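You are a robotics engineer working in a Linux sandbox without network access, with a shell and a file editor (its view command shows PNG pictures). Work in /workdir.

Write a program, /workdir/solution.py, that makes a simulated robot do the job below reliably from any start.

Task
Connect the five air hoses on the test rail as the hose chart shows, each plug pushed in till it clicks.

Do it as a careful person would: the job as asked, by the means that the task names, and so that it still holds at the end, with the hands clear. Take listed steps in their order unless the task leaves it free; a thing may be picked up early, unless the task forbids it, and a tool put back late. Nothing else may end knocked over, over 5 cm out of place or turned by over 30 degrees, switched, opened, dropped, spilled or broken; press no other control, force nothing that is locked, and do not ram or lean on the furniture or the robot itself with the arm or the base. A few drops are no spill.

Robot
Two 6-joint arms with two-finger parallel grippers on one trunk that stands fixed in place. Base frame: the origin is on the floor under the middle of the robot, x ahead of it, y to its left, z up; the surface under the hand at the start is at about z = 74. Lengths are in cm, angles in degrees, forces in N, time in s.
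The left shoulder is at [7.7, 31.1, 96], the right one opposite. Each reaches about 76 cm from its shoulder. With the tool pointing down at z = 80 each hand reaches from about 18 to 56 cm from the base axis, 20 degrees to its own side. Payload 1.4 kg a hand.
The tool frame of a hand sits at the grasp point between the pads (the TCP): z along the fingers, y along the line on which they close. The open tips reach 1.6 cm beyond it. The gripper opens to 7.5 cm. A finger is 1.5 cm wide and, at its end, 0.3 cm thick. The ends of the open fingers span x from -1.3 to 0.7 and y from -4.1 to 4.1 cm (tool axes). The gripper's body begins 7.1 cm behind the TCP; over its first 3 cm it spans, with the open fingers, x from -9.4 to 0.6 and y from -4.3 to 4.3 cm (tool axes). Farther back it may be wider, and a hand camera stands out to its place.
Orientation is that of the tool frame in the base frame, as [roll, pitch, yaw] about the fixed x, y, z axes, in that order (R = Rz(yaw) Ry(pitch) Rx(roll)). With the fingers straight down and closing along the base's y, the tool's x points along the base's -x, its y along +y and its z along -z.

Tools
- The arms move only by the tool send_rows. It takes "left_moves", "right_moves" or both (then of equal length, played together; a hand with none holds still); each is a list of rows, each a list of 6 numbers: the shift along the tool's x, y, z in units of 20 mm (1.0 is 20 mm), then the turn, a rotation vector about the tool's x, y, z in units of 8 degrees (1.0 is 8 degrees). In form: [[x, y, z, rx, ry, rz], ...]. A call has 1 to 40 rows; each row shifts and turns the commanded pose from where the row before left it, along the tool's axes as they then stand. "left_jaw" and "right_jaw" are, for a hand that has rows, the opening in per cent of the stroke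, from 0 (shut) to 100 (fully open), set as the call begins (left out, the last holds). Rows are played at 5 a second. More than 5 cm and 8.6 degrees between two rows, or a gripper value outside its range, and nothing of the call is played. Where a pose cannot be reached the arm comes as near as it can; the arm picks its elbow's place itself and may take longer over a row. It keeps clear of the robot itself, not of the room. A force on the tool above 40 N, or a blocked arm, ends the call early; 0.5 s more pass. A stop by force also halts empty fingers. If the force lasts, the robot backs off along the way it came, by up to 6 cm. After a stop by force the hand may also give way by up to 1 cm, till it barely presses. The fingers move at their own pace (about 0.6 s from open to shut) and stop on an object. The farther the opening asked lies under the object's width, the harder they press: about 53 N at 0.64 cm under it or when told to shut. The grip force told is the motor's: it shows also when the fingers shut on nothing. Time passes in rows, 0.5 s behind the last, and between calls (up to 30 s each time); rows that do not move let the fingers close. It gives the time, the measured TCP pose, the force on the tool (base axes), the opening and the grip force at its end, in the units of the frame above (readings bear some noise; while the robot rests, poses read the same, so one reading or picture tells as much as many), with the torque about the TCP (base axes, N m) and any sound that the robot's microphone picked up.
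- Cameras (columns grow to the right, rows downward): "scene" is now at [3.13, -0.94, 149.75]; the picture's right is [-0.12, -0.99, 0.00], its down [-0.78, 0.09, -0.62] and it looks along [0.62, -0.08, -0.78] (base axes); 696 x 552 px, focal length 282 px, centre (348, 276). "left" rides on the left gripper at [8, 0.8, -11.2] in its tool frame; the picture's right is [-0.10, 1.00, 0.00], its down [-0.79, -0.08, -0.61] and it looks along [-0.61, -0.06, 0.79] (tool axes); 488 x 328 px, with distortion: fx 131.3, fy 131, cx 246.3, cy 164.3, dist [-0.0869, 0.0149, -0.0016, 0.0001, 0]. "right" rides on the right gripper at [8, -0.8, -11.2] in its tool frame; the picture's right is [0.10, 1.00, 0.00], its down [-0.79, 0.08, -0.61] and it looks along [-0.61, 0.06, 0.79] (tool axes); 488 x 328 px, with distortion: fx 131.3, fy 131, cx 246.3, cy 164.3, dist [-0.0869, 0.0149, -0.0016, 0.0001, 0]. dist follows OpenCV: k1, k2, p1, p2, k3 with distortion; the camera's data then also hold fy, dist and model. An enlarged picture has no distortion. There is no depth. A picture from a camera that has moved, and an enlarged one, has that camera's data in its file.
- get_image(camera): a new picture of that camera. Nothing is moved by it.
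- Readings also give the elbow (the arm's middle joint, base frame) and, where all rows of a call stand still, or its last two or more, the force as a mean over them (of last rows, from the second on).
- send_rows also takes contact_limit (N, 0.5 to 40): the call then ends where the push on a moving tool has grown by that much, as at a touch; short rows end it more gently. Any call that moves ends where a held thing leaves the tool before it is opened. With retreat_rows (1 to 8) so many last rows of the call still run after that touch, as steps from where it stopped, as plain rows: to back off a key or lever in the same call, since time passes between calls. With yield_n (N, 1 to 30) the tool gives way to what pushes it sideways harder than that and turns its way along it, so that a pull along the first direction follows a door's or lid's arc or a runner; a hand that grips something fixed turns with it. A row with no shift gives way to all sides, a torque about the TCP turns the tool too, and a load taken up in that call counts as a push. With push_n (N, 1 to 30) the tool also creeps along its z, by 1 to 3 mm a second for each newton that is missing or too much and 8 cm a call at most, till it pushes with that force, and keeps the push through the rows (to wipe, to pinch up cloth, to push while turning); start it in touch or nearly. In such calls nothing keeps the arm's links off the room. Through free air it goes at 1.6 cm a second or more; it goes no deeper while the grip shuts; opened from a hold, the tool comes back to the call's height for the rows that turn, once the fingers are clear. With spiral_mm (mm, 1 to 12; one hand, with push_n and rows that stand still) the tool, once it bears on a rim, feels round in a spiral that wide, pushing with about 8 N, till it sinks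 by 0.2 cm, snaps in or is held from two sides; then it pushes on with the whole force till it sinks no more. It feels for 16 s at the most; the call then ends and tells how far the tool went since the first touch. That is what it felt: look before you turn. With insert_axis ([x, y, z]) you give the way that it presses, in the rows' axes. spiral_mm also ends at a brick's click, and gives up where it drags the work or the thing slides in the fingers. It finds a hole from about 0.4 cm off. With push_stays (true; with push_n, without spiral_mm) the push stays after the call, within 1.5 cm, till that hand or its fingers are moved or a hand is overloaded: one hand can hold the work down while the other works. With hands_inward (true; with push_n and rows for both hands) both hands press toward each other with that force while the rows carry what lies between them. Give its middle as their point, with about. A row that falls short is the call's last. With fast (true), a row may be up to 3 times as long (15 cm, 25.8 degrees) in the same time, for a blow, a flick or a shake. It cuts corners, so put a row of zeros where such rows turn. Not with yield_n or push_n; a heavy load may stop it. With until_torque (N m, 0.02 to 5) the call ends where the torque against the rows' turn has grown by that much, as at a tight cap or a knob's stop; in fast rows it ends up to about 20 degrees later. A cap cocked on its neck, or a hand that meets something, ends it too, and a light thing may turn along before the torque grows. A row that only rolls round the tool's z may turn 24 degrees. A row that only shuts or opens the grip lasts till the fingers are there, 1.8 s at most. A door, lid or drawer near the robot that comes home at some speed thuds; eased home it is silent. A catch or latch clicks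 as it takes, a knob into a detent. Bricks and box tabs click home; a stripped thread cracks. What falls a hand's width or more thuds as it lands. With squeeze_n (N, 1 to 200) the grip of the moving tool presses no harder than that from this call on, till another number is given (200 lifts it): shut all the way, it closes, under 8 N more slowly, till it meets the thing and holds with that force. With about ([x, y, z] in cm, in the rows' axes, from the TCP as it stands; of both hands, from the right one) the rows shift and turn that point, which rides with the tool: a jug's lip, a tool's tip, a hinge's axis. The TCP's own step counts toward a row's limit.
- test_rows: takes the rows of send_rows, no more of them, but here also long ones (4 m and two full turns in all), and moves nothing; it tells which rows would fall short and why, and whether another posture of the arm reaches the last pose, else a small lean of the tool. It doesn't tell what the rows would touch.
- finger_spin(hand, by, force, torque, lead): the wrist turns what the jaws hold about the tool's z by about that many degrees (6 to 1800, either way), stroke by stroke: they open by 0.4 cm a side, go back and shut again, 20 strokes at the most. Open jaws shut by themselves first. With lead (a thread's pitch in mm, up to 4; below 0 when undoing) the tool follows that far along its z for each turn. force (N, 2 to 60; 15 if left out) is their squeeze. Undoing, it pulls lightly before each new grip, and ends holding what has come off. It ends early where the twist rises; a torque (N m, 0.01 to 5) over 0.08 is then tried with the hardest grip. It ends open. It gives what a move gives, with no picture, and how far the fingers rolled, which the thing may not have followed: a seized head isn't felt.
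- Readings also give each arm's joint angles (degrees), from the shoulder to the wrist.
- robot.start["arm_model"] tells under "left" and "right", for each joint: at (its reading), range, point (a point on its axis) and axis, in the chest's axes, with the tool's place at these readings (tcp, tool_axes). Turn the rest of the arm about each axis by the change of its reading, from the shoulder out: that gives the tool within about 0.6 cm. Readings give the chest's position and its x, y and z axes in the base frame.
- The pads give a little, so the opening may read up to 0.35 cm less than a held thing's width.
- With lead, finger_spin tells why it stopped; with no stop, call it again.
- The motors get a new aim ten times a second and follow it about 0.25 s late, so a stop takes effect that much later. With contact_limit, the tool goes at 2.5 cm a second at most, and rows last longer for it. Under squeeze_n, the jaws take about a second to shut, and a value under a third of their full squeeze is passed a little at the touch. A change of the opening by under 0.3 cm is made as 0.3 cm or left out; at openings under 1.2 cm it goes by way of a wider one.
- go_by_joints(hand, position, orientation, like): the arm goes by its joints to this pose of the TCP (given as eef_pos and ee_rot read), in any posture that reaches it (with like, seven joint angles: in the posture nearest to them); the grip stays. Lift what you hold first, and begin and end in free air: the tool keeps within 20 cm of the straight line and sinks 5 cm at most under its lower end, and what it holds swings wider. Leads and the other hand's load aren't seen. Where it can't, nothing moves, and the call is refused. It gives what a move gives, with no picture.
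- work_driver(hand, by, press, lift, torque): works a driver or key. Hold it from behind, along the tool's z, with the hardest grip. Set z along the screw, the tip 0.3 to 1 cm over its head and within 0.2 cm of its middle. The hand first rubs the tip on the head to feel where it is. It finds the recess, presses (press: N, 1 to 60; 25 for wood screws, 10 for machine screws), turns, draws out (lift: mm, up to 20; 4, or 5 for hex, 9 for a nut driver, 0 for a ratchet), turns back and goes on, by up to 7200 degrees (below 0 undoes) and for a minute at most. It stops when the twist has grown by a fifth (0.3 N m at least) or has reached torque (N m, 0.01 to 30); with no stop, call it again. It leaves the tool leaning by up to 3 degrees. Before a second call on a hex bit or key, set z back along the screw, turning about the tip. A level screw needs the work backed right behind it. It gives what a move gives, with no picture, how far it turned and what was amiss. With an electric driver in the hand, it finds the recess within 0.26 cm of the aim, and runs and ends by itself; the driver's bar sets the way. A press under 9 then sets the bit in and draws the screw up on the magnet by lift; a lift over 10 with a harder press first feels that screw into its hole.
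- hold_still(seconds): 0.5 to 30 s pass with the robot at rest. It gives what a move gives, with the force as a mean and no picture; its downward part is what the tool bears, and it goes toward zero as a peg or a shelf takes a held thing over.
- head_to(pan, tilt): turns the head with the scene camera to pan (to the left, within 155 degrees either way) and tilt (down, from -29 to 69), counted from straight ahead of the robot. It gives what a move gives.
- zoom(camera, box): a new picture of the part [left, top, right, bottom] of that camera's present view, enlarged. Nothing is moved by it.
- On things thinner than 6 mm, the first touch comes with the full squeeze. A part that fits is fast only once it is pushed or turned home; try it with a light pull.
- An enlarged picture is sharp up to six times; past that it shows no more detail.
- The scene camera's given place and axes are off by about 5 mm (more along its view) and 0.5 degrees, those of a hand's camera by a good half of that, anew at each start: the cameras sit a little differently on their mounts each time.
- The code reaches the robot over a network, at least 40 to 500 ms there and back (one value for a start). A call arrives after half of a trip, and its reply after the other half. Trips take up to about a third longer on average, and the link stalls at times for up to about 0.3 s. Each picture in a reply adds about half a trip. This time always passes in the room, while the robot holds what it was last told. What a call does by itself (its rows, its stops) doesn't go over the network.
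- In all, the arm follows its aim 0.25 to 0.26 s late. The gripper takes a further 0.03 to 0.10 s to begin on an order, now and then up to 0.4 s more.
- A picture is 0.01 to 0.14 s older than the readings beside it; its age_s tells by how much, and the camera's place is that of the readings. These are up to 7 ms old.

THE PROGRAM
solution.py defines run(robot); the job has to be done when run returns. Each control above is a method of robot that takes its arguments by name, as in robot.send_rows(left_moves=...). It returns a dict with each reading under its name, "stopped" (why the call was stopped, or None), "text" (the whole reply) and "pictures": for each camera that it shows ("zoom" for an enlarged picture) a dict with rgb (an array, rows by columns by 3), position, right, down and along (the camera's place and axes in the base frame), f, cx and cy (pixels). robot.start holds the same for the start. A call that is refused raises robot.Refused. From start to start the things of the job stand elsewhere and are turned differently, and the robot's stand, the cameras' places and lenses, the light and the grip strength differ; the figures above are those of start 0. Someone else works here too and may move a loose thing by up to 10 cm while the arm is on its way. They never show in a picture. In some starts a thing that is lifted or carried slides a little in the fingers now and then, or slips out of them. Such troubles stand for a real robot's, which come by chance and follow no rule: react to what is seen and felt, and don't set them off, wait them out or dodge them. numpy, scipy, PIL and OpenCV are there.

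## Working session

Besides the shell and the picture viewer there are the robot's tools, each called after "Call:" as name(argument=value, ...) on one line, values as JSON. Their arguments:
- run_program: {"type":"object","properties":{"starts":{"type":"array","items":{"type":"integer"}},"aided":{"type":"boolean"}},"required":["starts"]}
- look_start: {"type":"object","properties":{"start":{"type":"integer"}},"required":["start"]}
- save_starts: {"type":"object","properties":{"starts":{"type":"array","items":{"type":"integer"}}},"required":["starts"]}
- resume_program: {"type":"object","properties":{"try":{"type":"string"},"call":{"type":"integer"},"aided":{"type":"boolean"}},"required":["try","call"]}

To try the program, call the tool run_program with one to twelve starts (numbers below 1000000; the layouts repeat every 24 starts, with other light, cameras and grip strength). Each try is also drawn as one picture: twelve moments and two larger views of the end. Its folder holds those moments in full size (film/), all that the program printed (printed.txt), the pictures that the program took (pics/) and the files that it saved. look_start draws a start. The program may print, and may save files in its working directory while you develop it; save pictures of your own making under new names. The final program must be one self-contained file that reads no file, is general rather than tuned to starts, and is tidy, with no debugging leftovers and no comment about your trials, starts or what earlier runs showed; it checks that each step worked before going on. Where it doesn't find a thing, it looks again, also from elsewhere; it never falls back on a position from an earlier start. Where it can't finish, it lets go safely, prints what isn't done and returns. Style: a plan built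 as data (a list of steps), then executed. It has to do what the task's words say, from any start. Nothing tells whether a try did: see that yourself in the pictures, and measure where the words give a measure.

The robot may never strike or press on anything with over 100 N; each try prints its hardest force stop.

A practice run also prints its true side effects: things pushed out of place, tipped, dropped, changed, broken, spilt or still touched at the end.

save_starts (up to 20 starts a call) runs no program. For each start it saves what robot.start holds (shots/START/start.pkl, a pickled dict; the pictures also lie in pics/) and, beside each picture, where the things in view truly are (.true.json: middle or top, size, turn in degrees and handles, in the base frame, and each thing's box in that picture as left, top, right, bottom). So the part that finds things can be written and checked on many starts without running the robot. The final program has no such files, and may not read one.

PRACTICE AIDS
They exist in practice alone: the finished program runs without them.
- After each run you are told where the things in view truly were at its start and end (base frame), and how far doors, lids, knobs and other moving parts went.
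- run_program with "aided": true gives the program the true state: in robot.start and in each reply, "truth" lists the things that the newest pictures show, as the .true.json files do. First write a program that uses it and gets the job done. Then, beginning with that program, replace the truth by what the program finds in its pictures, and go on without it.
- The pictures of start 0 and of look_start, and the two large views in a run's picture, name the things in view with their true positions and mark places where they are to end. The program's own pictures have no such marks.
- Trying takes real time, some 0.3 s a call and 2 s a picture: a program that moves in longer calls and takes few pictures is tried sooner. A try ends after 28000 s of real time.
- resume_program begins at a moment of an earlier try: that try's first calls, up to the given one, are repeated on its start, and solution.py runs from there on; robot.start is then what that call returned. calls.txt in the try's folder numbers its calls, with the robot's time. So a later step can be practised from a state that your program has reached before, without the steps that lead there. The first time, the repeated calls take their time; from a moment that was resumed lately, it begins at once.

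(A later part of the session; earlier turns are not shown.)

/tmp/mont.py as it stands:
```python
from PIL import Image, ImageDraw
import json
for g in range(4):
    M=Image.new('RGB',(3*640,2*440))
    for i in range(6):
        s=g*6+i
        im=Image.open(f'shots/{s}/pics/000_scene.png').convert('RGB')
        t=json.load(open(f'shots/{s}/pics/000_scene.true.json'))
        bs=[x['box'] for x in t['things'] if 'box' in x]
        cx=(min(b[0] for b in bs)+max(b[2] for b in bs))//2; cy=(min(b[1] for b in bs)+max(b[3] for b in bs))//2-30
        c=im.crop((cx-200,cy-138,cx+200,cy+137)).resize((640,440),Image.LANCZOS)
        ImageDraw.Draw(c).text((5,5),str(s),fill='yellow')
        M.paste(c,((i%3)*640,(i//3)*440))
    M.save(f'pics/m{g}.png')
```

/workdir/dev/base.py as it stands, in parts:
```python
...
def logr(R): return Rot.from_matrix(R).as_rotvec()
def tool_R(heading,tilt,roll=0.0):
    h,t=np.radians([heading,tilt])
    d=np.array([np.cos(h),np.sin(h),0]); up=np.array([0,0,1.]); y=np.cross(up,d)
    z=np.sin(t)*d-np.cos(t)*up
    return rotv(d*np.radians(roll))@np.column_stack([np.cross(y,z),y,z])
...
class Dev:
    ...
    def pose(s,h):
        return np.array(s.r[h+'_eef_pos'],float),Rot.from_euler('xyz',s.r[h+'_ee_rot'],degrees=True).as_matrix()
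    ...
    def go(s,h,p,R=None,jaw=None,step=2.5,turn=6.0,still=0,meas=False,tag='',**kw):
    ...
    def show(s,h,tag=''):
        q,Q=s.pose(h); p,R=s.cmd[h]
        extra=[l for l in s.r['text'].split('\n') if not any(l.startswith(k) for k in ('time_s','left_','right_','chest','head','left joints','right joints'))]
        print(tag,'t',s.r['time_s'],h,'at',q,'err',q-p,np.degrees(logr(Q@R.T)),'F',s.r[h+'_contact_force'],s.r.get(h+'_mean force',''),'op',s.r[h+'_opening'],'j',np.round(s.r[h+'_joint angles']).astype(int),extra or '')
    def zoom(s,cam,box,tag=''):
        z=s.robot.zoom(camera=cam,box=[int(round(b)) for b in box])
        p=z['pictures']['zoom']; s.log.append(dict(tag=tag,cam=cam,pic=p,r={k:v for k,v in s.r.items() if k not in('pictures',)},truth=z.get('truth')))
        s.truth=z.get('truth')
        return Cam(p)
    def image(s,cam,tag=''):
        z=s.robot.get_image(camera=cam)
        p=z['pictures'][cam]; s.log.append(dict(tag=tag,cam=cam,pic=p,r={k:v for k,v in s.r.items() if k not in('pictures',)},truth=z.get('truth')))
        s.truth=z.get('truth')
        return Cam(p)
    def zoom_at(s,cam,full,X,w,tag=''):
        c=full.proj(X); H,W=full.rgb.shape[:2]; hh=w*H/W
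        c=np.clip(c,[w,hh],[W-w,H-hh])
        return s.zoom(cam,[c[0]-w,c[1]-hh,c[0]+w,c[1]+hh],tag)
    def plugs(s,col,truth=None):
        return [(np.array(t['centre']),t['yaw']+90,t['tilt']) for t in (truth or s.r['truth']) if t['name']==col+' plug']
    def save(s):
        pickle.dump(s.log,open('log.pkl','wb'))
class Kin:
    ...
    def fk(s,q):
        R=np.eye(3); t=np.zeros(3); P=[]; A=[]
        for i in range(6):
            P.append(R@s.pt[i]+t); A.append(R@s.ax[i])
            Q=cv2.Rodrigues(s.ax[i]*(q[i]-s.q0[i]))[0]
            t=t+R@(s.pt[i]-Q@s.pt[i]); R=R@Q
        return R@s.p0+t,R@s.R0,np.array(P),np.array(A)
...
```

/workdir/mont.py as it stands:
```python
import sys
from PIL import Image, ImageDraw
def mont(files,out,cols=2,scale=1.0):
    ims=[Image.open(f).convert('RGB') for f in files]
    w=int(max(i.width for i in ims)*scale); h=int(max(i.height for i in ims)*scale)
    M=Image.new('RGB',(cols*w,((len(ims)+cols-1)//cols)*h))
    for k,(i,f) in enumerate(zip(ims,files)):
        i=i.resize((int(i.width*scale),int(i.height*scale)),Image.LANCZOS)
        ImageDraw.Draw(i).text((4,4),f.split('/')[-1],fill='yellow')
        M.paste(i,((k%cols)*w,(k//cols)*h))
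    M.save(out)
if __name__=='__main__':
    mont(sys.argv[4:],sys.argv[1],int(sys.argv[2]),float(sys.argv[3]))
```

```bash
cd /workdir; cat dev/base.py dev/data.py; cat dev/mk.sh; cat solution.py | tail -60
```

```text
import numpy as np, cv2, pickle, time
from scipy.spatial.transform import Rotation as Rot
np.set_printoptions(precision=2, suppress=True, linewidth=160)
def unit(v):
    v=np.asarray(v,float); return v/np.linalg.norm(v)
def rotv(v): return Rot.from_rotvec(v).as_matrix()
def logr(R): return Rot.from_matrix(R).as_rotvec()
def tool_R(heading,tilt,roll=0.0):
    h,t=np.radians([heading,tilt])
    d=np.array([np.cos(h),np.sin(h),0]); up=np.array([0,0,1.]); y=np.cross(up,d)
    z=np.sin(t)*d-np.cos(t)*up
    return rotv(d*np.radians(roll))@np.column_stack([np.cross(y,z),y,z])
class Cam:
    def __init__(s,p):
        s.rgb=p.get('rgb'); s.pos=np.array(p['position'],float)
        s.R=np.column_stack([p['right'],p['down'],p['along']]).astype(float)
        u,_,v=np.linalg.svd(s.R); s.R=u@v
        s.f=p['f']; s.fy=p.get('fy',p['f']); s.cx=p['cx']; s.cy=p['cy']; s.dist=p.get('dist')
    def proj(s,X):
        c=(np.asarray(X,float)-s.pos)@s.R
        x=c[...,0]/c[...,2]; y=c[...,1]/c[...,2]
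        if s.dist is not None:
            k1,k2,p1,p2,k3=s.dist; r2=x*x+y*y; g=1+k1*r2+k2*r2*r2
            x,y=x*g+2*p1*x*y+p2*(r2+2*x*x),y*g+p1*(r2+2*y*y)+2*p2*x*y
        return np.stack([s.cx+s.f*x,s.cy+s.fy*y],-1)
    def ray(s,uv):
        uv=np.asarray(uv,float)
        return np.stack([(uv[...,0]-s.cx)/s.f,(uv[...,1]-s.cy)/s.fy,np.ones(uv.shape[:-1])],-1)@s.R.T
    def onz(s,uv,z):
        d=s.ray(uv); return s.pos+d*((z-s.pos[2])/d[...,2])[...,None]
class Dev:
    def __init__(s,robot):
        s.robot=robot; s.r=robot.start; s.log=[]
        s.cmd={h:s.pose(h) for h in ('left','right')}
    def pose(s,h):
        return np.array(s.r[h+'_eef_pos'],float),Rot.from_euler('xyz',s.r[h+'_ee_rot'],degrees=True).as_matrix()
    def rows(s,p0,R0,p1,R1,step=2.5,turn=6.0):
        w=logr(R0.T@R1); n=max(1,int(np.ceil(max(np.linalg.norm(p1-p0)/step,np.degrees(np.linalg.norm(w))/turn))))
        out=[]
        for i in range(n):
            Ri=R0@rotv(w*i/n)
            out.append([float(v) for v in list(Ri.T@(p1-p0)/n/2)+list(np.degrees(w)/n/8)])
        return out
    def go(s,h,p,R=None,jaw=None,step=2.5,turn=6.0,still=0,meas=False,tag='',**kw):
        p0,R0=s.pose(h) if meas else s.cmd[h]
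        p=np.array(p,float); R=R0 if R is None else R
        rows=s.rows(p0,R0,p,R,step,turn)+[[0]*6]*still
        for i in range(0,len(rows),40):
            a={h+'_moves':rows[i:i+40]}
            if jaw is not None: a[h+'_jaw']=jaw
            s.r=s.robot.send_rows(**a,**kw)
            if s.r['stopped']: break
        s.cmd[h]=(p,R)
        s.show(h,tag)
        return s.r
    def show(s,h,tag=''):
        q,Q=s.pose(h); p,R=s.cmd[h]
        extra=[l for l in s.r['text'].split('\n') if not any(l.startswith(k) for k in ('time_s','left_','right_','chest','head','left joints','right joints'))]
        print(tag,'t',s.r['time_s'],h,'at',q,'err',q-p,np.degrees(logr(Q@R.T)),'F',s.r[h+'_contact_force'],s.r.get(h+'_mean force',''),'op',s.r[h+'_opening'],'j',np.round(s.r[h+'_joint angles']).astype(int),extra or '')
    def zoom(s,cam,box,tag=''):
        z=s.robot.zoom(camera=cam,box=[int(round(b)) for b in box])
        p=z['pictures']['zoom']; s.log.append(dict(tag=tag,cam=cam,pic=p,r={k:v for k,v in s.r.items() if k not in('pictures',)},truth=z.get('truth')))
        s.truth=z.get('truth')
        return Cam(p)
    def image(s,cam,tag=''):
        z=s.robot.get_image(camera=cam)
        p=z['pictures'][cam]; s.log.append(dict(tag=tag,cam=cam,pic=p,r={k:v for k,v in s.r.items() if k not in('pictures',)},truth=z.get('truth')))
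        s.truth=z.get('truth')
        return Cam(p)
    def zoom_at(s,cam,full,X,w,tag=''):
        c=full.proj(X); H,W=full.rgb.shape[:2]; hh=w*H/W
        c=np.clip(c,[w,hh],[W-w,H-hh])
        return s.zoom(cam,[c[0]-w,c[1]-hh,c[0]+w,c[1]+hh],tag)
    def plugs(s,col,truth=None):
        return [(np.array(t['centre']),t['yaw']+90,t['tilt']) for t in (truth or s.r['truth']) if t['name']==col+' plug']
    def save(s):
        pickle.dump(s.log,open('log.pkl','wb'))
class Kin:
    def __init__(s,start,h):
        m=start['arm_model'][h]; s.idx=[i for i in range(7) if np.linalg.norm(m['axis'][i])>0.5]
        c=np.array(start['chest position']); A=np.array(start['chest axes']).T
        s.q0=np.radians(np.array(m['at'])[s.idx]); s.lim=np.radians(np.array(m['range'])[s.idx])
        s.pt=np.array(m['point'])[s.idx]@A.T+c; s.ax=np.array([unit(a) for a in np.array(m['axis'])[s.idx]])@A.T
        s.p0=A@np.array(m['tcp'])+c; u,_,v=np.linalg.svd(A@np.array(m['tool_axes']).T); s.R0=u@v
    def fk(s,q):
        R=np.eye(3); t=np.zeros(3); P=[]; A=[]
        for i in range(6):
            P.append(R@s.pt[i]+t); A.append(R@s.ax[i])
            Q=cv2.Rodrigues(s.ax[i]*(q[i]-s.q0[i]))[0]
            t=t+R@(s.pt[i]-Q@s.pt[i]); R=R@Q
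        return R@s.p0+t,R@s.R0,np.array(P),np.array(A)
    def ik(s,p,R,q=None):
        q=s.q0.copy() if q is None else q.copy()
        for it in range(60):
            a,B,P,A=s.fk(q); e=np.r_[p-a,20*cv2.Rodrigues(R@B.T)[0].ravel()]
            if np.linalg.norm(e)<0.02: break
            J=np.vstack([np.cross(A,a-P).T,20*A.T])
            dq=np.linalg.solve(J.T@J+4*np.eye(6),J.T@e); dq*=min(1,0.4/np.abs(dq).max())
            q=np.clip(q+dq,s.lim[:,0],s.lim[:,1])
        return q,np.linalg.norm(e)
import pickle,glob
def survey(s):
    return pickle.load(open(glob.glob(f'/workdir/runs/0[01][019]_start{s}/log.pkl')[0],'rb'))
def load_rail(L):
    rail=Rail.find(View([l for l in L if l['tag']=='wide'][0]['pic']),74.0)
    return rail.refined([View(l['pic']) for l in L if l['tag']=='face'])
#!/bin/bash
cd /workdir/dev; cat "$@" > /workdir/solution.py
        Returns the pose and the number of patches that agree with it, or None.
        """
        pose = guess
        maps, pad = self.match_maps(view, pose, reach)
        if len(maps) < 6:
            return None
        votes = sum(cv2.dilate(np.clip(scores - 0.55, 0, None) ** 2, np.ones((5, 5))) for _, scores in maps)
        du, dv = (peak_of(cv2.GaussianBlur(votes, (0, 0), 2.0))[1] - pad) / FACE_RES
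        pose = shifted(pose, self.point(0.0) - self.point(du, 0.0, -dv))
        for window, least in ((0.5, 0.78), (0.3, 0.82), (0.15, 0.85)):
            maps, pad = self.match_maps(view, pose, window)
            places, pixels = [], []
            for cell, scores in maps:
                score, place = peak_of(scores)
                if score > least and np.abs(place - pad).max() < pad:
                    u, v = np.array([cell, cell + place - pad]).T / FACE_RES
                    both = self.point(FACE_U[0] + u, 0.0, FACE_V[1] - v)
                    places.append(both[0])
                    pixels.append(view.project(both[1], pose))
            if len(places) < 6:
                return None
            places, pixels = np.array(places), np.array(pixels)
            pivot, start = places.mean(0), pose
            scale = view.scale_at(pivot)

            def moved(x):
                rotation = turn(x[3:])
                return frame(rotation, pivot - rotation @ pivot + x[:3]) @ start

            def misses(x):
                trial = moved(x)
                seen = (view.project(places, trial) - pixels) / (0.025 * scale)
                return np.r_[seen.ravel(), turn_of(trial[:3, :3] @ guess[:3, :3].T) / np.radians(3.0)]

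            fit = least_squares(misses, np.zeros(6), loss="cauchy", f_scale=1.5)
            pose = moved(fit.x)
        agreeing = int((np.linalg.norm(fit.fun[:-3].reshape(-1, 2), axis=1) < 3.0).sum())
        return (pose, agreeing) if agreeing >= 6 else None

def run(robot):
    Dev.show=lambda *a:None
    d=Dev(robot)
    d.r=robot.head_to(pan=0,tilt=55)
    for h,s in (('left',1),('right',-1)):
        p,R=d.pose(h)
        if p[2]<100: d.go(h,[p[0],p[1],102])
        if abs(p[1])<42: d.go(h,[26,46*s,102],tool_R(0,0),step=4)
    sc=d.image('scene')
    def box(pts,tag):
        u=sc.proj(np.array(pts,float)); lo,hi=u.min(0),u.max(0)
        return d.zoom('scene',[lo[0],lo[1],hi[0],hi[1]],tag)
    box([[44,36,78],[44,-36,78],[64,0,78]],'wide')
    rail=Rail.find(View(d.log[-1]['pic']),74.0)
    for u in (6,21.3,36.6): d.zoom_at('scene',sc,rail.point(u),58,'face')
    rail=rail.refined([View(l['pic']) for l in d.log[-3:]])
    for s in (1,-1): box([[26,-3*s,74],[26,52*s,74],[85,-3*s,74]],'table')
    for t in d.truth:
        if 'hose' in t['name']: d.zoom_at('scene',sc,t['centre'],58,t['name'])
    print('RAIL',rail.pose[:3,3],rail.point(21.3),round(rail.heading,1),len(rail.patches))
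    d.save()
```

```bash
cd /workdir; cat dev/exp3.py; echo ------; cat dev/exp4.py; cat runs/006_start3/calls.txt | cut -c1-200; cat runs/006_start3/printed.txt | cut -c1-260
```

```text
def run(robot):
    d=Dev(robot); h='left'
    d.cmd[h]=(np.array([44.29,11.95,78.8]),tool_R(0,30))
    def plug():
        d.zoom(h,[204,110,284,164])
        p=max(d.plugs('blue',d.truth),key=lambda p:p[0][2]); print('   plug',p); return p[0]
    tgt=np.array([46.0,10.85,78.2])
    for i in range(3):
        p=plug()
        d.go(h,d.cmd[h][0]+(tgt-p),step=0.5)
    for i in range(12):
        plug()
        d.go(h,d.cmd[h][0]+[0.5,0,0],step=0.25,still=2)
    plug()
    d.go(h,d.cmd[h][0]+[-3.5,0,0],step=0.5,still=2)
    plug()
    d.go(h,d.cmd[h][0],jaw=40,still=3)
    plug()
    d.go(h,d.cmd[h][0]+[-3,0,8])
    d.go(h,[30,40,100])
    sc=d.image('scene'); d.zoom_at('scene',sc,[44,6,76],58)
    d.save()
------
def run(robot):
    d=Dev(robot)
    d.r=robot.head_to(pan=0,tilt=55)
    sc=d.image('scene')
    h='right'
    p=d.plugs('red')[0]; print(p)
    R=tool_R(17,0); dd=np.array([np.cos(np.radians(17)),np.sin(np.radians(17)),0])
    d.go(h,[36,-25,92],R)
    d.go(h,p[0]+dd*1.0+[0,0,2.5],R)
    c=d.image(h); d.zoom_at(h,c,p[0],41)
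    d.go(h,p[0]+dd*4.0+[0,0,4],tool_R(17,25))
    c=d.image(h); d.zoom_at(h,c,p[0],41)
    d.go(h,[40,-12,92],tool_R(80,52))
    d.go('left',[40,10,92],tool_R(0,30),jaw=22)
    c=d.image(h); d.zoom_at(h,c,[40,10,96],90)
    d.go(h,[40,-12,86],tool_R(80,52))
    c=d.image(h); d.zoom_at(h,c,[40,10,96],90)
    d.go(h,[40,-14,98],tool_R(80,52))
    c=d.image(h); d.zoom_at(h,c,[37,10,97],90); d.zoom_at(h,c,[40,10,93],41)
    d.save()
1 1.2 s head_to
2 1.5 s get_image
3 5.3 s send_rows
4 6.9 s send_rows
5 7.1 s get_image
6 10.8 s send_rows
7 13.1 s send_rows
8 14.8 s send_rows
9 15.1 s zoom
10 15.4 s zoom
11 15.8 s zoom
12 16.9 s send_rows
13 18.6 s send_rows
14 18.9 s zoom
15 19.2 s zoom
16 19.6 s zoom
17 21.4 s send_rows
18 21.7 s zoom
19 22.0 s zoom
20 22.5 s zoom
21 24.9 s send_rows
22 25.1 s zoom
23 25.5 s zoom
24 25.9 s zoom
25 29.1 s send_rows
26 29.3 s zoom
27 29.7 s zoom
28 30.1 s get_image
29 34.5 s send_rows
30 34.8 s zoom
31 35.1 s zoom
32 35.5 s zoom
33 38.3 s send_rows
34 38.6 s zoom
35 38.9 s zoom
36 39.3 s zoom
37 41.2 s send_rows
38 41.4 s zoom
39 41.8 s zoom
40 42.2 s zoom
 t 5.3 right at [ 39.71 -18.23  90.21] err [-0.29 -0.23  0.21] [-0.28  0.48 -0.88] F [-4.1, -0.5, -0.8]  op 7.5 j [  9  10   0 116  36  54 -60] 
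 t 6.9 right at [ 40.15 -16.    81.72] err [0.15 0.   0.72] [ 0.46 -0.59  0.21] F [0.7, -0.2, 2.7]  op 7.5 j [ 12  20   0 125  14  55 -56] 
 t 10.8 left at [37.48 15.39 91.75] err [-0.52  0.39 -0.25] [-0.09  0.8  -0.25] F [-3.6, 2.7, -0.8]  op 3.36 j [ 28   3   0 118  33 103  25] 
 t 13.1 left at [42.13  2.46 79.97] err [-0.16  0.51  0.17] [0.4  0.06 0.9 ] F [-3.9, 4.4, 1.1]  op 3.36 j [ 39  35   0 104  12  99  16] 
 t 14.8 left at [42.66  1.94 75.52] err [ 0.37 -0.01  0.72] [-0.33 -0.84  0.8 ] F [-0.5, 1.7, 2.5]  op 3.36 j [ 39  42   0 105   4  99  16] 
down [([34.0, 0.9, 74.5], None, None), ([43.4, 1.2, 74.8], -112.0, 90), ([40.6, -5.8, 74.8], -112.0, 90)]
 t 16.9 left at [42.71  1.91 75.22] err [ 0.42 -0.04  0.92] [-0.33 -0.84  0.8 ] F [-0.4, 0.6, 4.0]  op 3.38 j [ 39  42   0 105   3  99  16] 
 t 18.6 left at [42.8   2.21 75.18] err [0.51 0.26 0.88] [ 0.23 -1.06  1.05] F [-1.4, 1.8, 3.3] [-1.68, 1.92, 3.92] op 1.54 j [ 39  42   0 105   3 100  15] 
shut [([34.0, 0.9, 74.5], None, None), ([43.5, 1.7, 74.8], -110.0, 90), ([40.6, -5.8, 74.8], -112.0, 90)]
 t 21.4 left at [42.12  2.59 77.78] err [-0.17  0.64 -1.02] [1.26 0.79 0.69] F [0.9, -0.8, -3.7]  op 1.54 j [ 39  38   0 104  10  99  15] 
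up4 [([33.6, 0.9, 75.6], None, None), ([42.7, 2.0, 77.3], -111.0, 88), ([40.5, -6.0, 74.8], -112.0, 90)]
 t 24.9 left at [39.06  2.36 83.78] err [-0.23  0.41 -1.02] [ 0.62  1.   -0.36] F [-3.1, 3.8, -2.9]  op 1.54 j [ 44  30   0 102  27 110  40] 
up10 [([31.2, -1.7, 79.6], None, None), ([39.6, 1.9, 83.2], -90.0, 87), ([39.6, -6.0, 75.0], -105.0, 75)]
 t 29.1 left at [39.11  2.24 95.59] err [-0.18  0.29 -1.21] [ 0.97  1.39 -0.36] F [-2.3, 2.7, -4.4]  op 1.54 j [ 44  23   0  83  53 110  40] 
[([29.7, -0.1, 88.6], None, None), ([39.7, 1.6, 95.0], -90.0, 87), ([32.3, -3.7, 76.3], -169.0, 27)]
 t 34.5 left at [39.31  1.74 79.34] err [ 0.02 -0.21  0.54] [-0.35 -0.   -0.2 ] F [-1.0, 1.6, 1.6]  op 1.54 j [ 44  35   0 105  17 110  40] 
again [([30.7, -2.0, 76.3], None, None), ([39.9, 1.3, 78.8], -90.0, 89), ([38.3, -7.7, 74.8], -103.0, 90)]
 t 38.3 left at [39.11 11.96 78.31] err [-0.18  0.01 -0.49] [0.69 0.6  0.4 ] F [2.9, -3.4, -2.2]  op 1.54 j [ 32  26   0 124   5 106  29] 
dragleft [([30.6, 6.9, 75.8], None, None), ([39.8, 11.5, 78.0], -89.0, 88), ([37.4, -1.4, 74.8], -119.0, 90)]
 t 41.2 left at [44.09 11.88 78.92] err [-0.2  -0.07  0.12] [ 0.09 -0.4   0.25] F [-4.6, 1.5, 0.8]  op 1.54 j [ 28  31   0 114   8 104  25] 
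fwd [([34.1, 8.5, 76.1], None, None), ([44.8, 11.5, 78.6], -89.0, 89), ([38.0, -1.3, 74.8], -134.0, 90)]
```

View /workdir/start0/pics/000_scene.png

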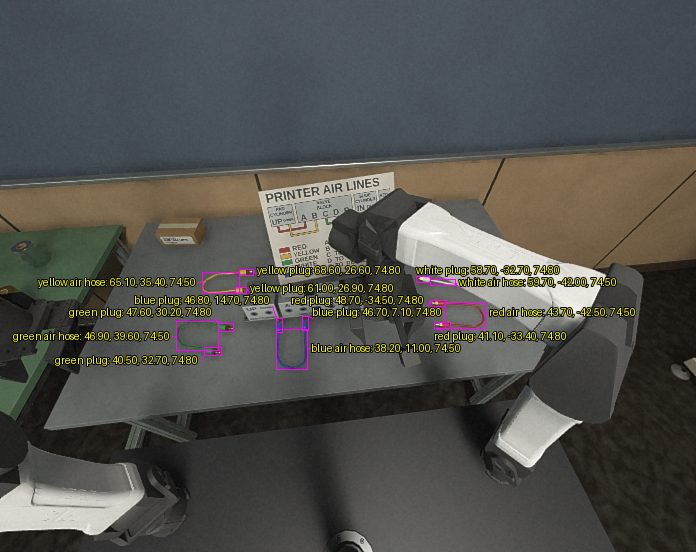

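```bash
cd /workdir; ls runs/006_start3/pics | grep png | tr '\n' ' '; cat dev/exp2.py; python mont.py pics/a.png 3 1 runs/006_start3/pics/038*.png runs/006_start3/pics/039*.png runs/006_start3/pics/040*.png && echo ok
```

```text
000_left.png 000_right.png 000_scene.png 002_scene.png 006_right.png 011_zoom.png 012_zoom.png 013_zoom.png 017_zoom.png 018_zoom.png 019_zoom.png 021_zoom.png 022_zoom.png 023_zoom.png 026_zoom.png 027_zoom.png 028_zoom.png 030_zoom.png 031_zoom.png 032_scene.png 034_zoom.png 035_zoom.png 037_zoom.png 039_zoom.png 040_zoom.png 041_zoom.png 044_zoom.png 045_zoom.png 046_zoom.png def run(robot):
    d=Dev(robot)
    d.r=robot.head_to(pan=0,tilt=55)
    sc=d.image('scene')
    h='left'
    p=d.plugs('blue')[0]
    R=tool_R(p[1],30); dd=np.array([np.cos(np.radians(p[1])),np.sin(np.radians(p[1])),0])
    d.go('right',[40,-18,90],tool_R(75,40),jaw=100)
    d.go('right',[40,-16,81],tool_R(75,40))
    rc=d.image('right')
    def look(t):
        d.zoom(h,[184,100,304,180],t); d.zoom('right',[134,70,354,218],t); d.zoom_at('scene',sc,[40,0,76],58,t)
        print(t,[(x['centre'],x.get('yaw'),x.get('tilt')) for x in d.truth if 'blue' in x['name']])
    d.go(h,[38,15,92],tool_R(0,30),jaw=45)
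    g=p[0]-dd*1.2+[0,0.3,0]
    d.go(h,g+[0,0,5],R)
    d.go(h,g+[0,0,0.0],R,step=1)
    look('down')
    d.go(h,g+[0,0,-0.5],R,step=1)
    d.go(h,g+[0,0,-0.5],R,jaw=0,still=3)
    look('shut')
    d.go(h,g+[0,0,4],R,step=1)
    look('up4')
    d.go(h,g+[-3,0,10],tool_R(0,30),step=1)
    look('up10')
    d.go(h,g+[-3,0,22],step=1)
    d.zoom('right',[134,100,354,248],'hi');d.zoom(h,[124,20,364,180],'hi');d.image('scene')
    print([(x['centre'],x.get('yaw'),x.get('tilt')) for x in d.truth if 'blue' in x['name']])
    d.go(h,g+[-3,0,4],step=1)
    look('again')
    d.go(h,g+[-3,10,4],step=1)
    look('dragleft')
    d.go(h,g+[2,10,4],step=1)
    look('fwd')
    d.save()Traceback (most recent call last):
  File "/workdir/mont.py", line 13, in <module>
    mont(sys.argv[4:],sys.argv[1],int(sys.argv[2]),float(sys.argv[3]))
    ~~~~^^^^^^^^^^^^^^^^^^^^^^^^^^^^^^^^^^^^^^^^^^^^^^^^^^^^^^^^^^^^^^
  File "/workdir/mont.py", line 4, in mont
    ims=[Image.open(f).convert('RGB') for f in files]
         ~~~~~~~~~~^^^
    fp = builtins.open(filename, "rb")
FileNotFoundError: [Errno 2] No such file or directory: 'runs/006_start3/pics/038*.png'
```

```bash
cd /workdir; python mont.py pics/a.png 2 1 runs/006_start3/pics/044*.png runs/006_start3/pics/045*.png runs/006_start3/pics/011*.png runs/006_start3/pics/026*.png && python -c "
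from PIL import Image; print(Image.open('pics/a.png').size)"
```

```text
(976, 654)
```

View /workdir/pics/a.png

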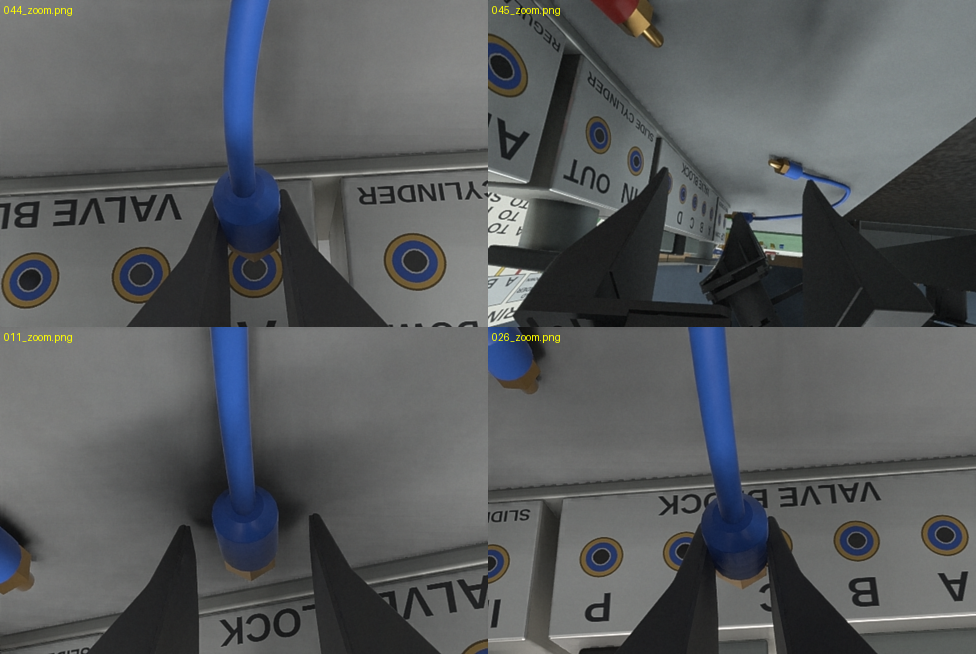

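```bash
cd /workdir; cat > dev/exp6.py <<'EOF'
def run(robot):
    d=Dev(robot); h='left'
    d.cmd[h]=(np.array([44.29,11.95,78.8]),tool_R(0,30))
    def plug():
        d.zoom(h,[184,100,304,180])
        p=max(d.plugs('blue',d.truth),key=lambda p:p[0][2]); print('   plug',p); return p[0]
    tgt=np.array([46.0,11.3,78.3])
    for i in range(2):
        p=plug()
        d.go(h,d.cmd[h][0]+(tgt-p),step=0.5)
    plug()
    ax=d.cmd[h][1].T@np.array([1.,0,0])
    d.r=robot.send_rows(left_moves=[[0]*6]*5,push_n=20,spiral_mm=5,insert_axis=[float(a) for a in ax])
    print(d.r['text']); print(d.r.keys())
    plug()
    d.r=robot.send_rows(left_moves=[[0]*6]*3); d.show(h)
    plug()
    d.r=robot.send_rows(left_moves=[[0]*6]*3,left_jaw=40); d.show(h)
    plug()
    d.go(h,d.cmd[h][0]+[-3,0,8])
    d.go(h,[30,40,100])
    sc=d.image('scene'); d.zoom_at('scene',sc,[44,6,76],58)
    d.save()
EOF
dev/mk.sh base.py exp6.py
```

```text
(no output)
```

Call:
resume_program(try="006_start3", call=40, aided=true)

```text
start 3: the program ran to its end; ended at 76 s after 15 calls; force stops 0; side effects: none; picture: runs/012_start3/film.png
truly, at the start (base frame, cm): red air hose middle [43.9, -29.7, 74.5]; red plug middle [37.7, -22.7, 74.8], turned 17.0 degrees; red plug middle [45.0, -20.4, 74.8], turned 17.0 degrees; yellow air hose middle [75.6, 38.0, 74.5]; yellow plug middle [77.2, 28.7, 74.8], turned 166.0 degrees; yellow plug middle [69.8, 30.5, 74.8], turned 166.0 degrees; green air hose middle [52.4, 38.9, 74.5]; green plug middle [52.3, 29.5, 74.8], turned 155.0 degrees; green plug middle [45.3, 32.7, 74.8], turned 156.0 degrees; white air hose middle [55.8, -37.7, 74.5]; white plug middle [49.6, -30.6, 74.8], turned 17.0 degrees; white plug middle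 [56.8, -28.4, 74.8], turned 17.0 degrees; blue air hose middle [34.0, 0.9, 74.5]; blue plug middle [43.4, 1.2, 74.8], turned -112.0 degrees; blue plug middle [40.6, -5.8, 74.8], turned -112.0 degrees
truly, at the end (base frame, cm): red air hose middle [43.9, -29.7, 74.5]; red plug middle [37.7, -22.7, 74.8], turned 17.0 degrees; red plug middle [45.0, -20.4, 74.8], turned 17.0 degrees; yellow air hose middle [75.6, 38.0, 74.5]; yellow plug middle [77.2, 28.7, 74.8], turned 166.0 degrees; yellow plug middle [69.8, 30.5, 74.8], turned 166.0 degrees; green air hose middle [52.4, 38.9, 74.5]; green plug middle [52.3, 29.5, 74.8], turned 155.0 degrees; green plug middle [45.3, 32.7, 74.8], turned 156.0 degrees; white air hose middle [55.8, -37.7, 74.5]; white plug middle [49.6, -30.6, 74.8], turned 17.0 degrees; white plug middle [56.8, -28.4, 74.8], turned 17.0 degrees; blue air hose middle [35.5, 8.2, 74.5]; blue plug middle [45.4, 8.5, 74.8], turned -114.0 degrees; blue plug middle [40.1, -0.8, 74.8], turned -130.0 degrees; hose chart middle [77.6, -0.8, 87.3], turned -98.0 degrees
 op 1.54 j [ 28  33   0 110   9 104  25] 
   plug (array([46. , 11.3, 78.4]), 1.0, 89)
 t 45.4 left at [45.24 11.8  78.55] err [-0.25  0.05  0.15] [ 0.17 -0.2   0.3 ] F [-4.7, 0.9, 0.6]  op 1.54 j [ 28  34   0 110   9 104  25] 
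   plug (array([45.9, 11.4, 78.2]), 1.0, 89)
time_s: 65.5
left_eef_pos: [46.07, 11.51, 78.36]
left_ee_rot: [-176.7, 16.6, 177.8]
left_contact_force: [-18.4, -0.4, 6.9]
left_mean force: [-15.66, 2.75, 5.65]
left_wrist_torque: [0.01, -0.89, 0.19]
left_opening: 1.54
left_gripper_force: 58.9
left_joint angles: [23.9, 41.8, 0.0, 93.3, 28.3, 93.0, 20.8]
left_elbow: [23.9, 22.1, 115.7]
right_eef_pos: [39.94, -15.94, 81.45]
right_ee_rot: [-180.0, 40.4, -104.7]
right_contact_force: [-0.4, -0.8, 0.8]
right_mean force: [-0.47, -0.51, 1.24]
right_wrist_torque: [0.04, 0.03, 0.02]
right_opening: 7.5
right_gripper_force: 0.1
right_joint angles: [12.1, 20.7, 0.0, 124.9, 13.4, 54.7, -56.4]
right_elbow: [17.09, -27.6, 120.7]
left joints allow a turn about the tool's z of: [140.0, -100.0]
the left tool went since the first touch: [-0.48, -0.52, 0.7]
chest position: [-0.05, -0.01, 96.02]
chest axes: [[1.0, 0.0, 0.0005], [0.0, 1.0, 0.0001], [-0.0005, -0.0001, 1.0]]
head pan, tilt: [0.1, 55.0]
dict_keys(['stopped', 'text', 'time_s', 'left_eef_pos', 'left_ee_rot', 'left_contact_force', 'left_mean force', 'left_wrist_torque', 'left_opening', 'left_gripper_force', 'left_joint angles', 'left_elbow', 'right_eef_pos', 'right_ee_rot', 'right_contact_force', 'right_mean force', 'right_wrist_torque', 'right_opening', 'right_gripper_force', 'right_joint angles', 'right_elbow', "left joints allow a turn about the tool's z of", 'the left tool went since the first touch', 'chest position', 'chest axes', 'head pan, tilt', 'truth', 'pictures'])
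   plug (array([46.2, 10.8, 77.7]), -3.0, 75)
 t 67.2 left at [46.07 11.51 78.35] err [ 0.58 -0.24 -0.05] [-2.78 13.45 -3.5 ] F [-19.6, -0.6, 7.7] [-19.49, -0.57, 7.55] op 1.54 j [24 42  0 93 28 93 21] 
   plug (array([46.2, 10.8, 77.7]), -3.0, 75)
 t 69.1 left at [46.02 11.08 78.4 ] err [ 0.53 -0.67  0.  ] [-2.43 13.17 -4.08] F [-17.8, -2.9, 8.5] [-18.17, -2.42, 7.03] op 2.99 j [24 42  0 93 28 93 21] 
   plug (array([45.4,  8.5, 74.8]), -24.0, 90)
 t 71.0 left at [48.79 13.34 86.  ] err [ 6.3   1.59 -0.4 ] [-0.26  2.6  -0.24] F [0.1, -1.1, -2.6]  op 3.04 j [ 23  31   0  94  29 100  20] 
 t 74.6 left at [37.19 41.76 99.98] err [ 7.19  1.76 -0.02] [-0.26  0.7   0.35] F [-2.3, -3.0, -4.3]  op 3.04 j [-24  -3   0 104  51  79 -21]
```

```bash
cd /workdir; ls runs/012_start3/pics runs/012_start3; cat runs/012_start3/printed.txt | head -8 | cut -c1-200; python mont.py pics/a.png 2 1 $(ls runs/012_start3/pics/*zoom.png | tail -5 | head -4); cat runs/007_start3/printed.txt | cut -c1-170
```

```text
runs/012_start3:
calls.txt
film
film.png
log.pkl
pics
printed.txt
solution.py

runs/012_start3/pics:
049_zoom.json
049_zoom.png
050_zoom.json
050_zoom.png
052_zoom.json
052_zoom.png
054_zoom.json
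054_zoom.png
057_zoom.json
057_zoom.png
059_zoom.json
059_zoom.png
061_zoom.json
061_zoom.png
065_scene.json
065_scene.png
066_zoom.json
066_zoom.png
   plug (array([44.8, 11.5, 78.6]), 1.0, 89)
 t 44.0 left at [45.28 11.76 78.69] err [-0.21  0.01  0.19] [ 0.09 -0.4   0.25] F [-4.8, 1.5, 2.6]  op 1.54 j [ 28  33   0 110   9 104  25] 
   plug (array([46. , 11.3, 78.4]), 1.0, 89)
 t 45.4 left at [45.24 11.8  78.55] err [-0.25  0.05  0.15] [ 0.17 -0.2   0.3 ] F [-4.7, 0.9, 0.6]  op 1.54 j [ 28  34   0 110   9 104  25] 
   plug (array([45.9, 11.4, 78.2]), 1.0, 89)
time_s: 65.5
left_eef_pos: [46.07, 11.51, 78.36]
left_ee_rot: [-176.7, 16.6, 177.8]
   plug (array([44.8, 11.5, 78.6]), 1.0, 89)
 t 44.0 left at [45.24 11.28 78.6 ] err [-0.25 -0.02  0.2 ] [ 0.09 -0.4   0.15] F [-7.0, 4.3, 2.0]  op 1.54 j [ 28  34   0 110   9 104  25] 
   plug (array([45.9, 10.9, 78.3]), 1.0, 89)
 t 45.4 left at [45.37 11.28 78.46] err [-0.22  0.03  0.16] [ 0.17 -0.4   0.2 ] F [-4.9, 2.2, 0.0]  op 1.54 j [ 28  34   0 110   9 104  25] 
   plug (array([46. , 10.8, 78.1]), 1.0, 89)
 t 46.7 left at [45.36 11.29 78.47] err [-0.23 -0.01  0.07] [ 0.17 -0.3   0.2 ] F [-4.3, 0.9, -0.2]  op 1.54 j [ 28  34   0 110   9 104  25] 
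   plug (array([46. , 10.9, 78.1]), 1.0, 89)
 t 48.6 left at [45.94 11.25 78.57] err [-0.15 -0.05  0.17] [ 0.09 -0.5   0.25] F [-4.4, 1.2, 0.3] [-4.46, 2.04, 0.9] op 1.54 j [ 28  35   0 108  10 104  25] 
   plug (array([46.6, 10.8, 78.2]), 1.0, 89)
 t 50.5 left at [46.22 11.38 78.5 ] err [-0.37  0.08  0.1 ] [0.17 0.   0.2 ] F [-5.5, 1.7, 1.2] [-5.11, 1.57, 1.03] op 1.54 j [ 28  35   0 107  10 104  24] 
   plug (array([46.8, 10.9, 78.2]), 1.0, 89)
 t 52.4 left at [46.23 11.41 78.3 ] err [-0.86  0.11 -0.1 ] [ 0.44  1.   -0.05] F [-5.7, 1.4, 0.0] [-6.53, 2.13, 1.07] op 1.54 j [ 27  36   0 106  12 103  24] 
   plug (array([46.8, 11. , 77.9]), 0.0, 88)
 t 54.3 left at [46.25 11.44 78.22] err [-1.34  0.14 -0.18] [ 0.71  2.   -0.31] F [-6.5, 0.4, 1.5] [-8.1, 2.03, 1.51] op 1.54 j [ 27  37   0 105  13 103  24] 
   plug (array([46.8, 11. , 77.8]), 0.0, 87)
 t 56.2 left at [46.3  11.46 78.01] err [-1.79  0.16 -0.39] [ 0.9   2.79 -0.52] F [-8.1, 2.1, 0.8] [-8.38, 2.33, 1.65] op 1.54 j [ 27  38   0 104  14 103  24] 
   plug (array([46.8, 11. , 77.6]), 0.0, 86)
 t 58.1 left at [46.33 11.48 77.91] err [-2.26  0.18 -0.49] [ 1.02  3.99 -0.88] F [-8.4, 1.6, 1.1] [-9.5, 2.01, 1.95] op 1.54 j [ 27  38   0 102  16 102  23] 
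   plug (array([46.8, 11. , 77.4]), -1.0, 85)
 t 59.9 left at [46.34 11.49 77.72] err [-2.75  0.19 -0.68] [ 1.31  4.98 -0.95] F [-10.0, 2.1, 1.1] [-10.37, 1.95, 1.43] op 1.54 j [ 27  39   0 101  18 102  23] 
   plug (array([46.8, 11. , 77.2]), -1.0, 84)
 t 62.0 left at [46.4  11.52 77.55] err [-3.19  0.22 -0.85] [ 1.44  6.08 -1.22] F [-10.0, 1.8, 1.3] [-11.13, 1.89, 1.81] op 1.54 j [ 27  40   0 100  19 101  23] 
   plug (array([46.8, 11. , 77. ]), -1.0, 83)
 t 63.9 left at [46.39 11.53 77.46] err [-3.7   0.23 -0.94] [ 1.74  6.87 -1.29] F [-13.2, 2.7, 3.2] [-14.66, 2.59, 3.63] op 1.54 j [ 26  41   0  99  20 101  23] 
   plug (array([46.8, 11.1, 76.9]), -1.0, 82)
 t 65.8 left at [46.31 11.59 77.52] err [-4.28  0.29 -0.88] [ 2.23  7.96 -1.29] F [-14.6, 2.0, 3.4] [-16.37, 2.39, 3.63] op 1.54 j [ 26  41   0  97  22 101  23] 
   plug (array([46.7, 11.1, 76.9]), -1.0, 81)
 t 67.7 left at [46.26 11.63 77.56] err [-4.83  0.33 -0.84] [ 2.53  8.85 -1.27] F [-15.8, 1.4, 5.0] [-17.48, 2.35, 4.74] op 1.54 j [ 26  42   0  96  24 101  23] 
   plug (array([46.6, 11.2, 76.9]), -1.0, 80)
 t 69.6 left at [46.19 11.65 77.65] err [-5.4   0.35 -0.75] [ 2.79 10.03 -1.61] F [-19.6, 3.5, 7.0] [-21.35, 4.94, 6.64] op 1.54 j [ 26  42   0  95  26 100  22] 
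   plug (array([46.5, 11.2, 77. ]), -2.0, 79)
 t 72.5 left at [46.28 11.54 77.1 ] err [-1.81  0.24 -1.3 ] [ 0.86  4.79 -1.18] F [3.5, -2.2, -1.7] [4.32, -2.61, -2.49] op 1.54 j [ 27  40   0 102  16 101  23] 
   plug (array([46.8, 11.1, 76.6]), -1.0, 84)
 t 74.5 left at [46.44 11.47 77.17] err [-1.65  0.17 -1.23] [ 0.67  4.39 -0.87] F [2.1, -1.9, -2.4] [1.51, -1.62, -1.5] op 3.04 j [ 27  40   0 102  15 101  23] 
   plug (array([46.1,  9. , 74.8]), -20.0, 90)
 t 76.5 left at [45.39 11.37 86.14] err [ 0.3   0.07 -0.26] [-0.09  0.4  -0.25] F [0.9, 0.3, -2.4]  op 3.04 j [ 28  25   0 103  25 103  25] 
 t 80.3 left at [29.78 39.82 99.56] err [-0.22 -0.18 -0.44] [0.08 0.9  0.55] F [0.3, -2.0, -3.1]  op 3.04 j [-27 -19   0 118  54  78 -23] 
```

View /workdir/pics/a.png

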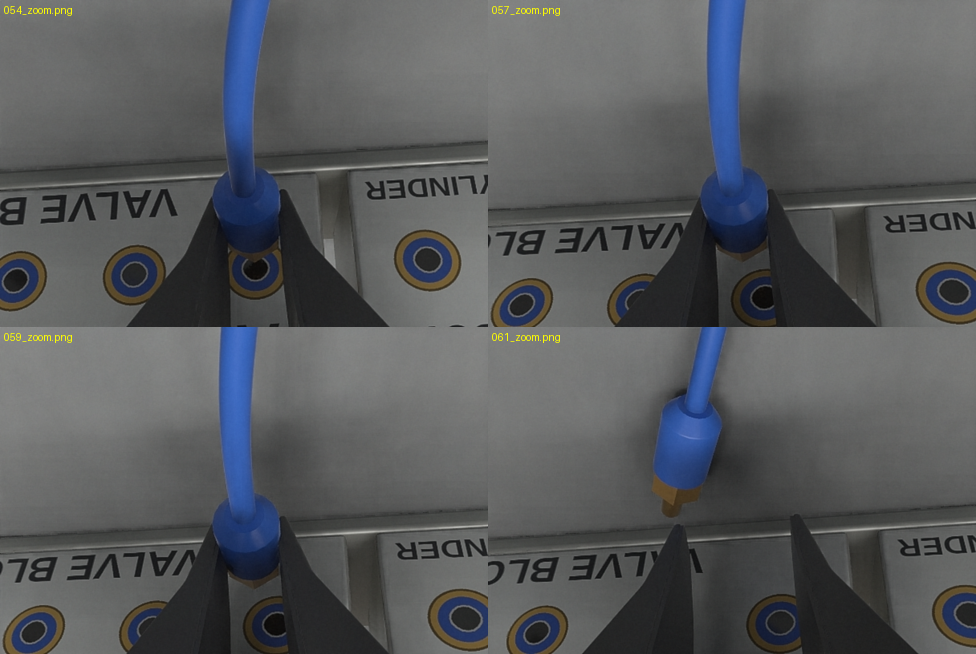

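```bash
cd /workdir
cat > dev/exp7.py <<'EOF'
def run(robot):
    d=Dev(robot); h='left'
    print(robot.start.keys())
    kin=Kin(pickle.load(open('/workdir/shots/3/start.pkl','rb')),h)
    d.cmd[h]=(np.array([44.29,11.95,78.8]),tool_R(0,30))
    d.go(h,[43,11.95,79.5])
    def qread():
        q=np.radians(np.array(d.r[h+'_joint angles'])[kin.idx]); p,R=d.pose(h)
        return ik(p,R,q)
    def ik(p,R,q):
        q=q.copy()
        for it in range(8):
            a,B,P,A=kin.fk(q); e=np.r_[p-a,logr(R@B.T)]
            q+=np.linalg.solve(np.vstack([np.cross(A,a-P).T,A.T]),e)
        return q
    def play(qs):
        rows=[]
        for q in qs:
            p,R=kin.fk(q)[:2]; p0,R0=d.cmd[h]
            rows+=d.rows(p0,R0,p,R,4,8); d.cmd[h]=(p,R)
        d.r=robot.send_rows(left_moves=rows)
    q0=ik(*d.cmd[h],qread())
    s=np.array([1,1,-1,1,1,1])
    for a in (1.5,0,-1.5,0,0.3,0.6,0.9,1.2,0.9,0.6,0.3,0,-0.3,-0.6,0):
        qc=q0+np.radians(a)*s; play([qc])
        print('a',a,np.degrees(qread()-qc)*s,d.r[h+'_contact_force'])
    for pre in (1.5,-1.5):
      for amps,hold in ((np.linspace(1.0,0.2,9),1),(np.linspace(1.0,0.2,9),2),(np.linspace(1.6,0.2,12),1)):
        play([q0+np.radians(pre)*s])
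        play([q0+np.radians(a)*s*(-1)**i for i,a in enumerate(amps) for _ in range(hold)]+[q0])
        print('dither',pre,len(amps),hold,np.degrees(qread()-q0)*s,d.pose(h)[0]-d.cmd[h][0],d.r[h+'_contact_force'])
EOF
dev/mk.sh base.py exp7.py
```

```text
(no output)
```

Call:
resume_program(try="006_start3", call=40, aided=true)

```text
start 3: the program ran to its end; ended at 85 s after 28 calls; force stops 0; side effects: ar blue hose a is still touched; picture: runs/013_start3/film.png
truly, at the start (base frame, cm): red air hose middle [43.9, -29.7, 74.5]; red plug middle [37.7, -22.7, 74.8], turned 17.0 degrees; red plug middle [45.0, -20.4, 74.8], turned 17.0 degrees; yellow air hose middle [75.6, 38.0, 74.5]; yellow plug middle [77.2, 28.7, 74.8], turned 166.0 degrees; yellow plug middle [69.8, 30.5, 74.8], turned 166.0 degrees; green air hose middle [52.4, 38.9, 74.5]; green plug middle [52.3, 29.5, 74.8], turned 155.0 degrees; green plug middle [45.3, 32.7, 74.8], turned 156.0 degrees; white air hose middle [55.8, -37.7, 74.5]; white plug middle [49.6, -30.6, 74.8], turned 17.0 degrees; white plug middle [56.8, -28.4, 74.8], turned 17.0 degrees; blue air hose middle [34.0, 0.9, 74.5]; blue plug middle [43.4, 1.2, 74.8], turned -112.0 degrees; blue plug middle [40.6, -5.8, 74.8], turned -112.0 degrees
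truly, at the end (base frame, cm): red air hose middle [43.9, -29.7, 74.5]; red plug middle [37.7, -22.7, 74.8], turned 17.0 degrees; red plug middle [45.0, -20.4, 74.8], turned 17.0 degrees; yellow air hose middle [75.6, 38.0, 74.5]; yellow plug middle [77.2, 28.7, 74.8], turned 166.0 degrees; yellow plug middle [69.8, 30.5, 74.8], turned 166.0 degrees; green air hose middle [52.4, 38.9, 74.5]; green plug middle [52.3, 29.5, 74.8], turned 155.0 degrees; green plug middle [45.3, 32.7, 74.8], turned 156.0 degrees; white air hose middle [55.8, -37.7, 74.5]; white plug middle [49.6, -30.6, 74.8], turned 17.0 degrees; white plug middle [56.8, -28.4, 74.8], turned 17.0 degrees; blue air hose middle [33.5, 8.1, 76.2]; blue plug middle [43.5, 11.7, 78.9], turned -89.0 degrees; blue plug middle [38.6, -1.1, 74.8], turned -129.0 degrees; hose chart middle [77.6, -0.8, 87.3], turned -98.0 degrees
dict_keys(['stopped', 'text', 'time_s', 'left_eef_pos', 'left_ee_rot', 'left_contact_force', 'left_wrist_torque', 'left_opening', 'left_gripper_force', 'left_joint angles', 'left_elbow', 'right_eef_pos', 'right_ee_rot', 'right_contact_force', 'right_wrist_torque', 'right_opening', 'right_gripper_force', 'right_joint angles', 'right_elbow', 'chest position', 'chest axes', 'head pan, tilt', '6.00 times; it has an f, cx and cy of its own', 'truth', 'pictures', 'arm_model'])
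 t 43.3 left at [43.08 12.13 78.99] err [ 0.08  0.18 -0.51] [0.43 0.3  0.05] F [4.5, -2.4, -2.3]  op 1.54 j [ 29  30   0 115   8 104  26] 
a 1.5 [-0.22 -0.41 -0.83 -0.3  -0.39 -0.25] [-6.7, 5.8, 0.5]
a 0 [ 0.34  0.96 -0.13 -0.18  0.21  0.16] [5.4, -5.1, -2.9]
a -1.5 [0.31 1.11 0.41 0.42 0.69 0.38] [2.6, -2.3, -2.3]
a 0 [-0.57 -0.35 -0.76 -0.28 -0.65 -0.55] [-2.0, 2.9, 0.1]
a 0.3 [-0.32 -0.35 -0.19  0.32 -0.53 -0.38] [-2.7, 1.6, 0.6]
a 0.6 [-0.48 -0.55 -0.58 -0.14 -0.76 -0.56] [-2.8, 3.6, 0.0]
a 0.9 [-0.43 -0.39 -0.54 -0.06 -0.77 -0.43] [-2.4, 3.2, 0.7]
a 1.2 [-0.47 -0.63 -0.82 -0.34 -0.96 -0.48] [-3.1, 3.0, 0.3]
a 0.9 [-0.27 -0.33 -0.37  0.01 -0.61 -0.21] [0.0, 0.1, 0.6]
a 0.6 [-0.18 -0.06 -0.09  0.14 -0.45  0.03] [2.3, -2.3, 0.0]
a 0.3 [ 0.15  0.25  0.2   0.37 -0.01  0.35] [0.8, -1.2, -0.8]
a 0 [0.11 0.55 0.41 0.44 0.01 0.59] [2.6, -3.1, -1.3]
a -0.3 [0.06 0.78 0.47 0.61 0.16 0.5 ] [5.6, -5.5, -2.2]
a -0.6 [0.18 1.07 0.68 0.97 0.29 0.5 ] [3.0, -1.9, -1.3]
a 0 [-0.07  0.55  0.16  0.35 -0.11  0.03] [-2.5, 3.3, 0.0]
dither 1.5 9 1 [-0.18  0.58 -0.12  0.21 -0.24 -0.2 ] [-0.27  0.23 -0.48] [3.5, -2.7, -1.9]
dither 1.5 9 2 [ 0.01  0.26  0.07  0.27  0.01 -0.06] [-0.12  0.07 -0.18] [1.8, -0.9, -0.8]
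dither 1.5 12 1 [-0.2   0.46  0.13  0.48 -0.21 -0.25] [-0.17  0.21 -0.32] [-0.9, 0.2, -1.2]
dither -1.5 9 1 [-0.23  0.01  0.04  0.28 -0.19 -0.23] [-0.03  0.16 -0.03] [1.1, -1.7, -1.5]
dither -1.5 9 2 [0.02 0.22 0.1  0.24 0.01 0.19] [-0.08  0.02 -0.13] [-0.2, 1.0, -0.9]
dither -1.5 12 1 [-0.08  0.29 -0.19 -0.08 -0.12 -0.15] [-0.15  0.12 -0.28] [0.3, -0.2, -0.8]
```

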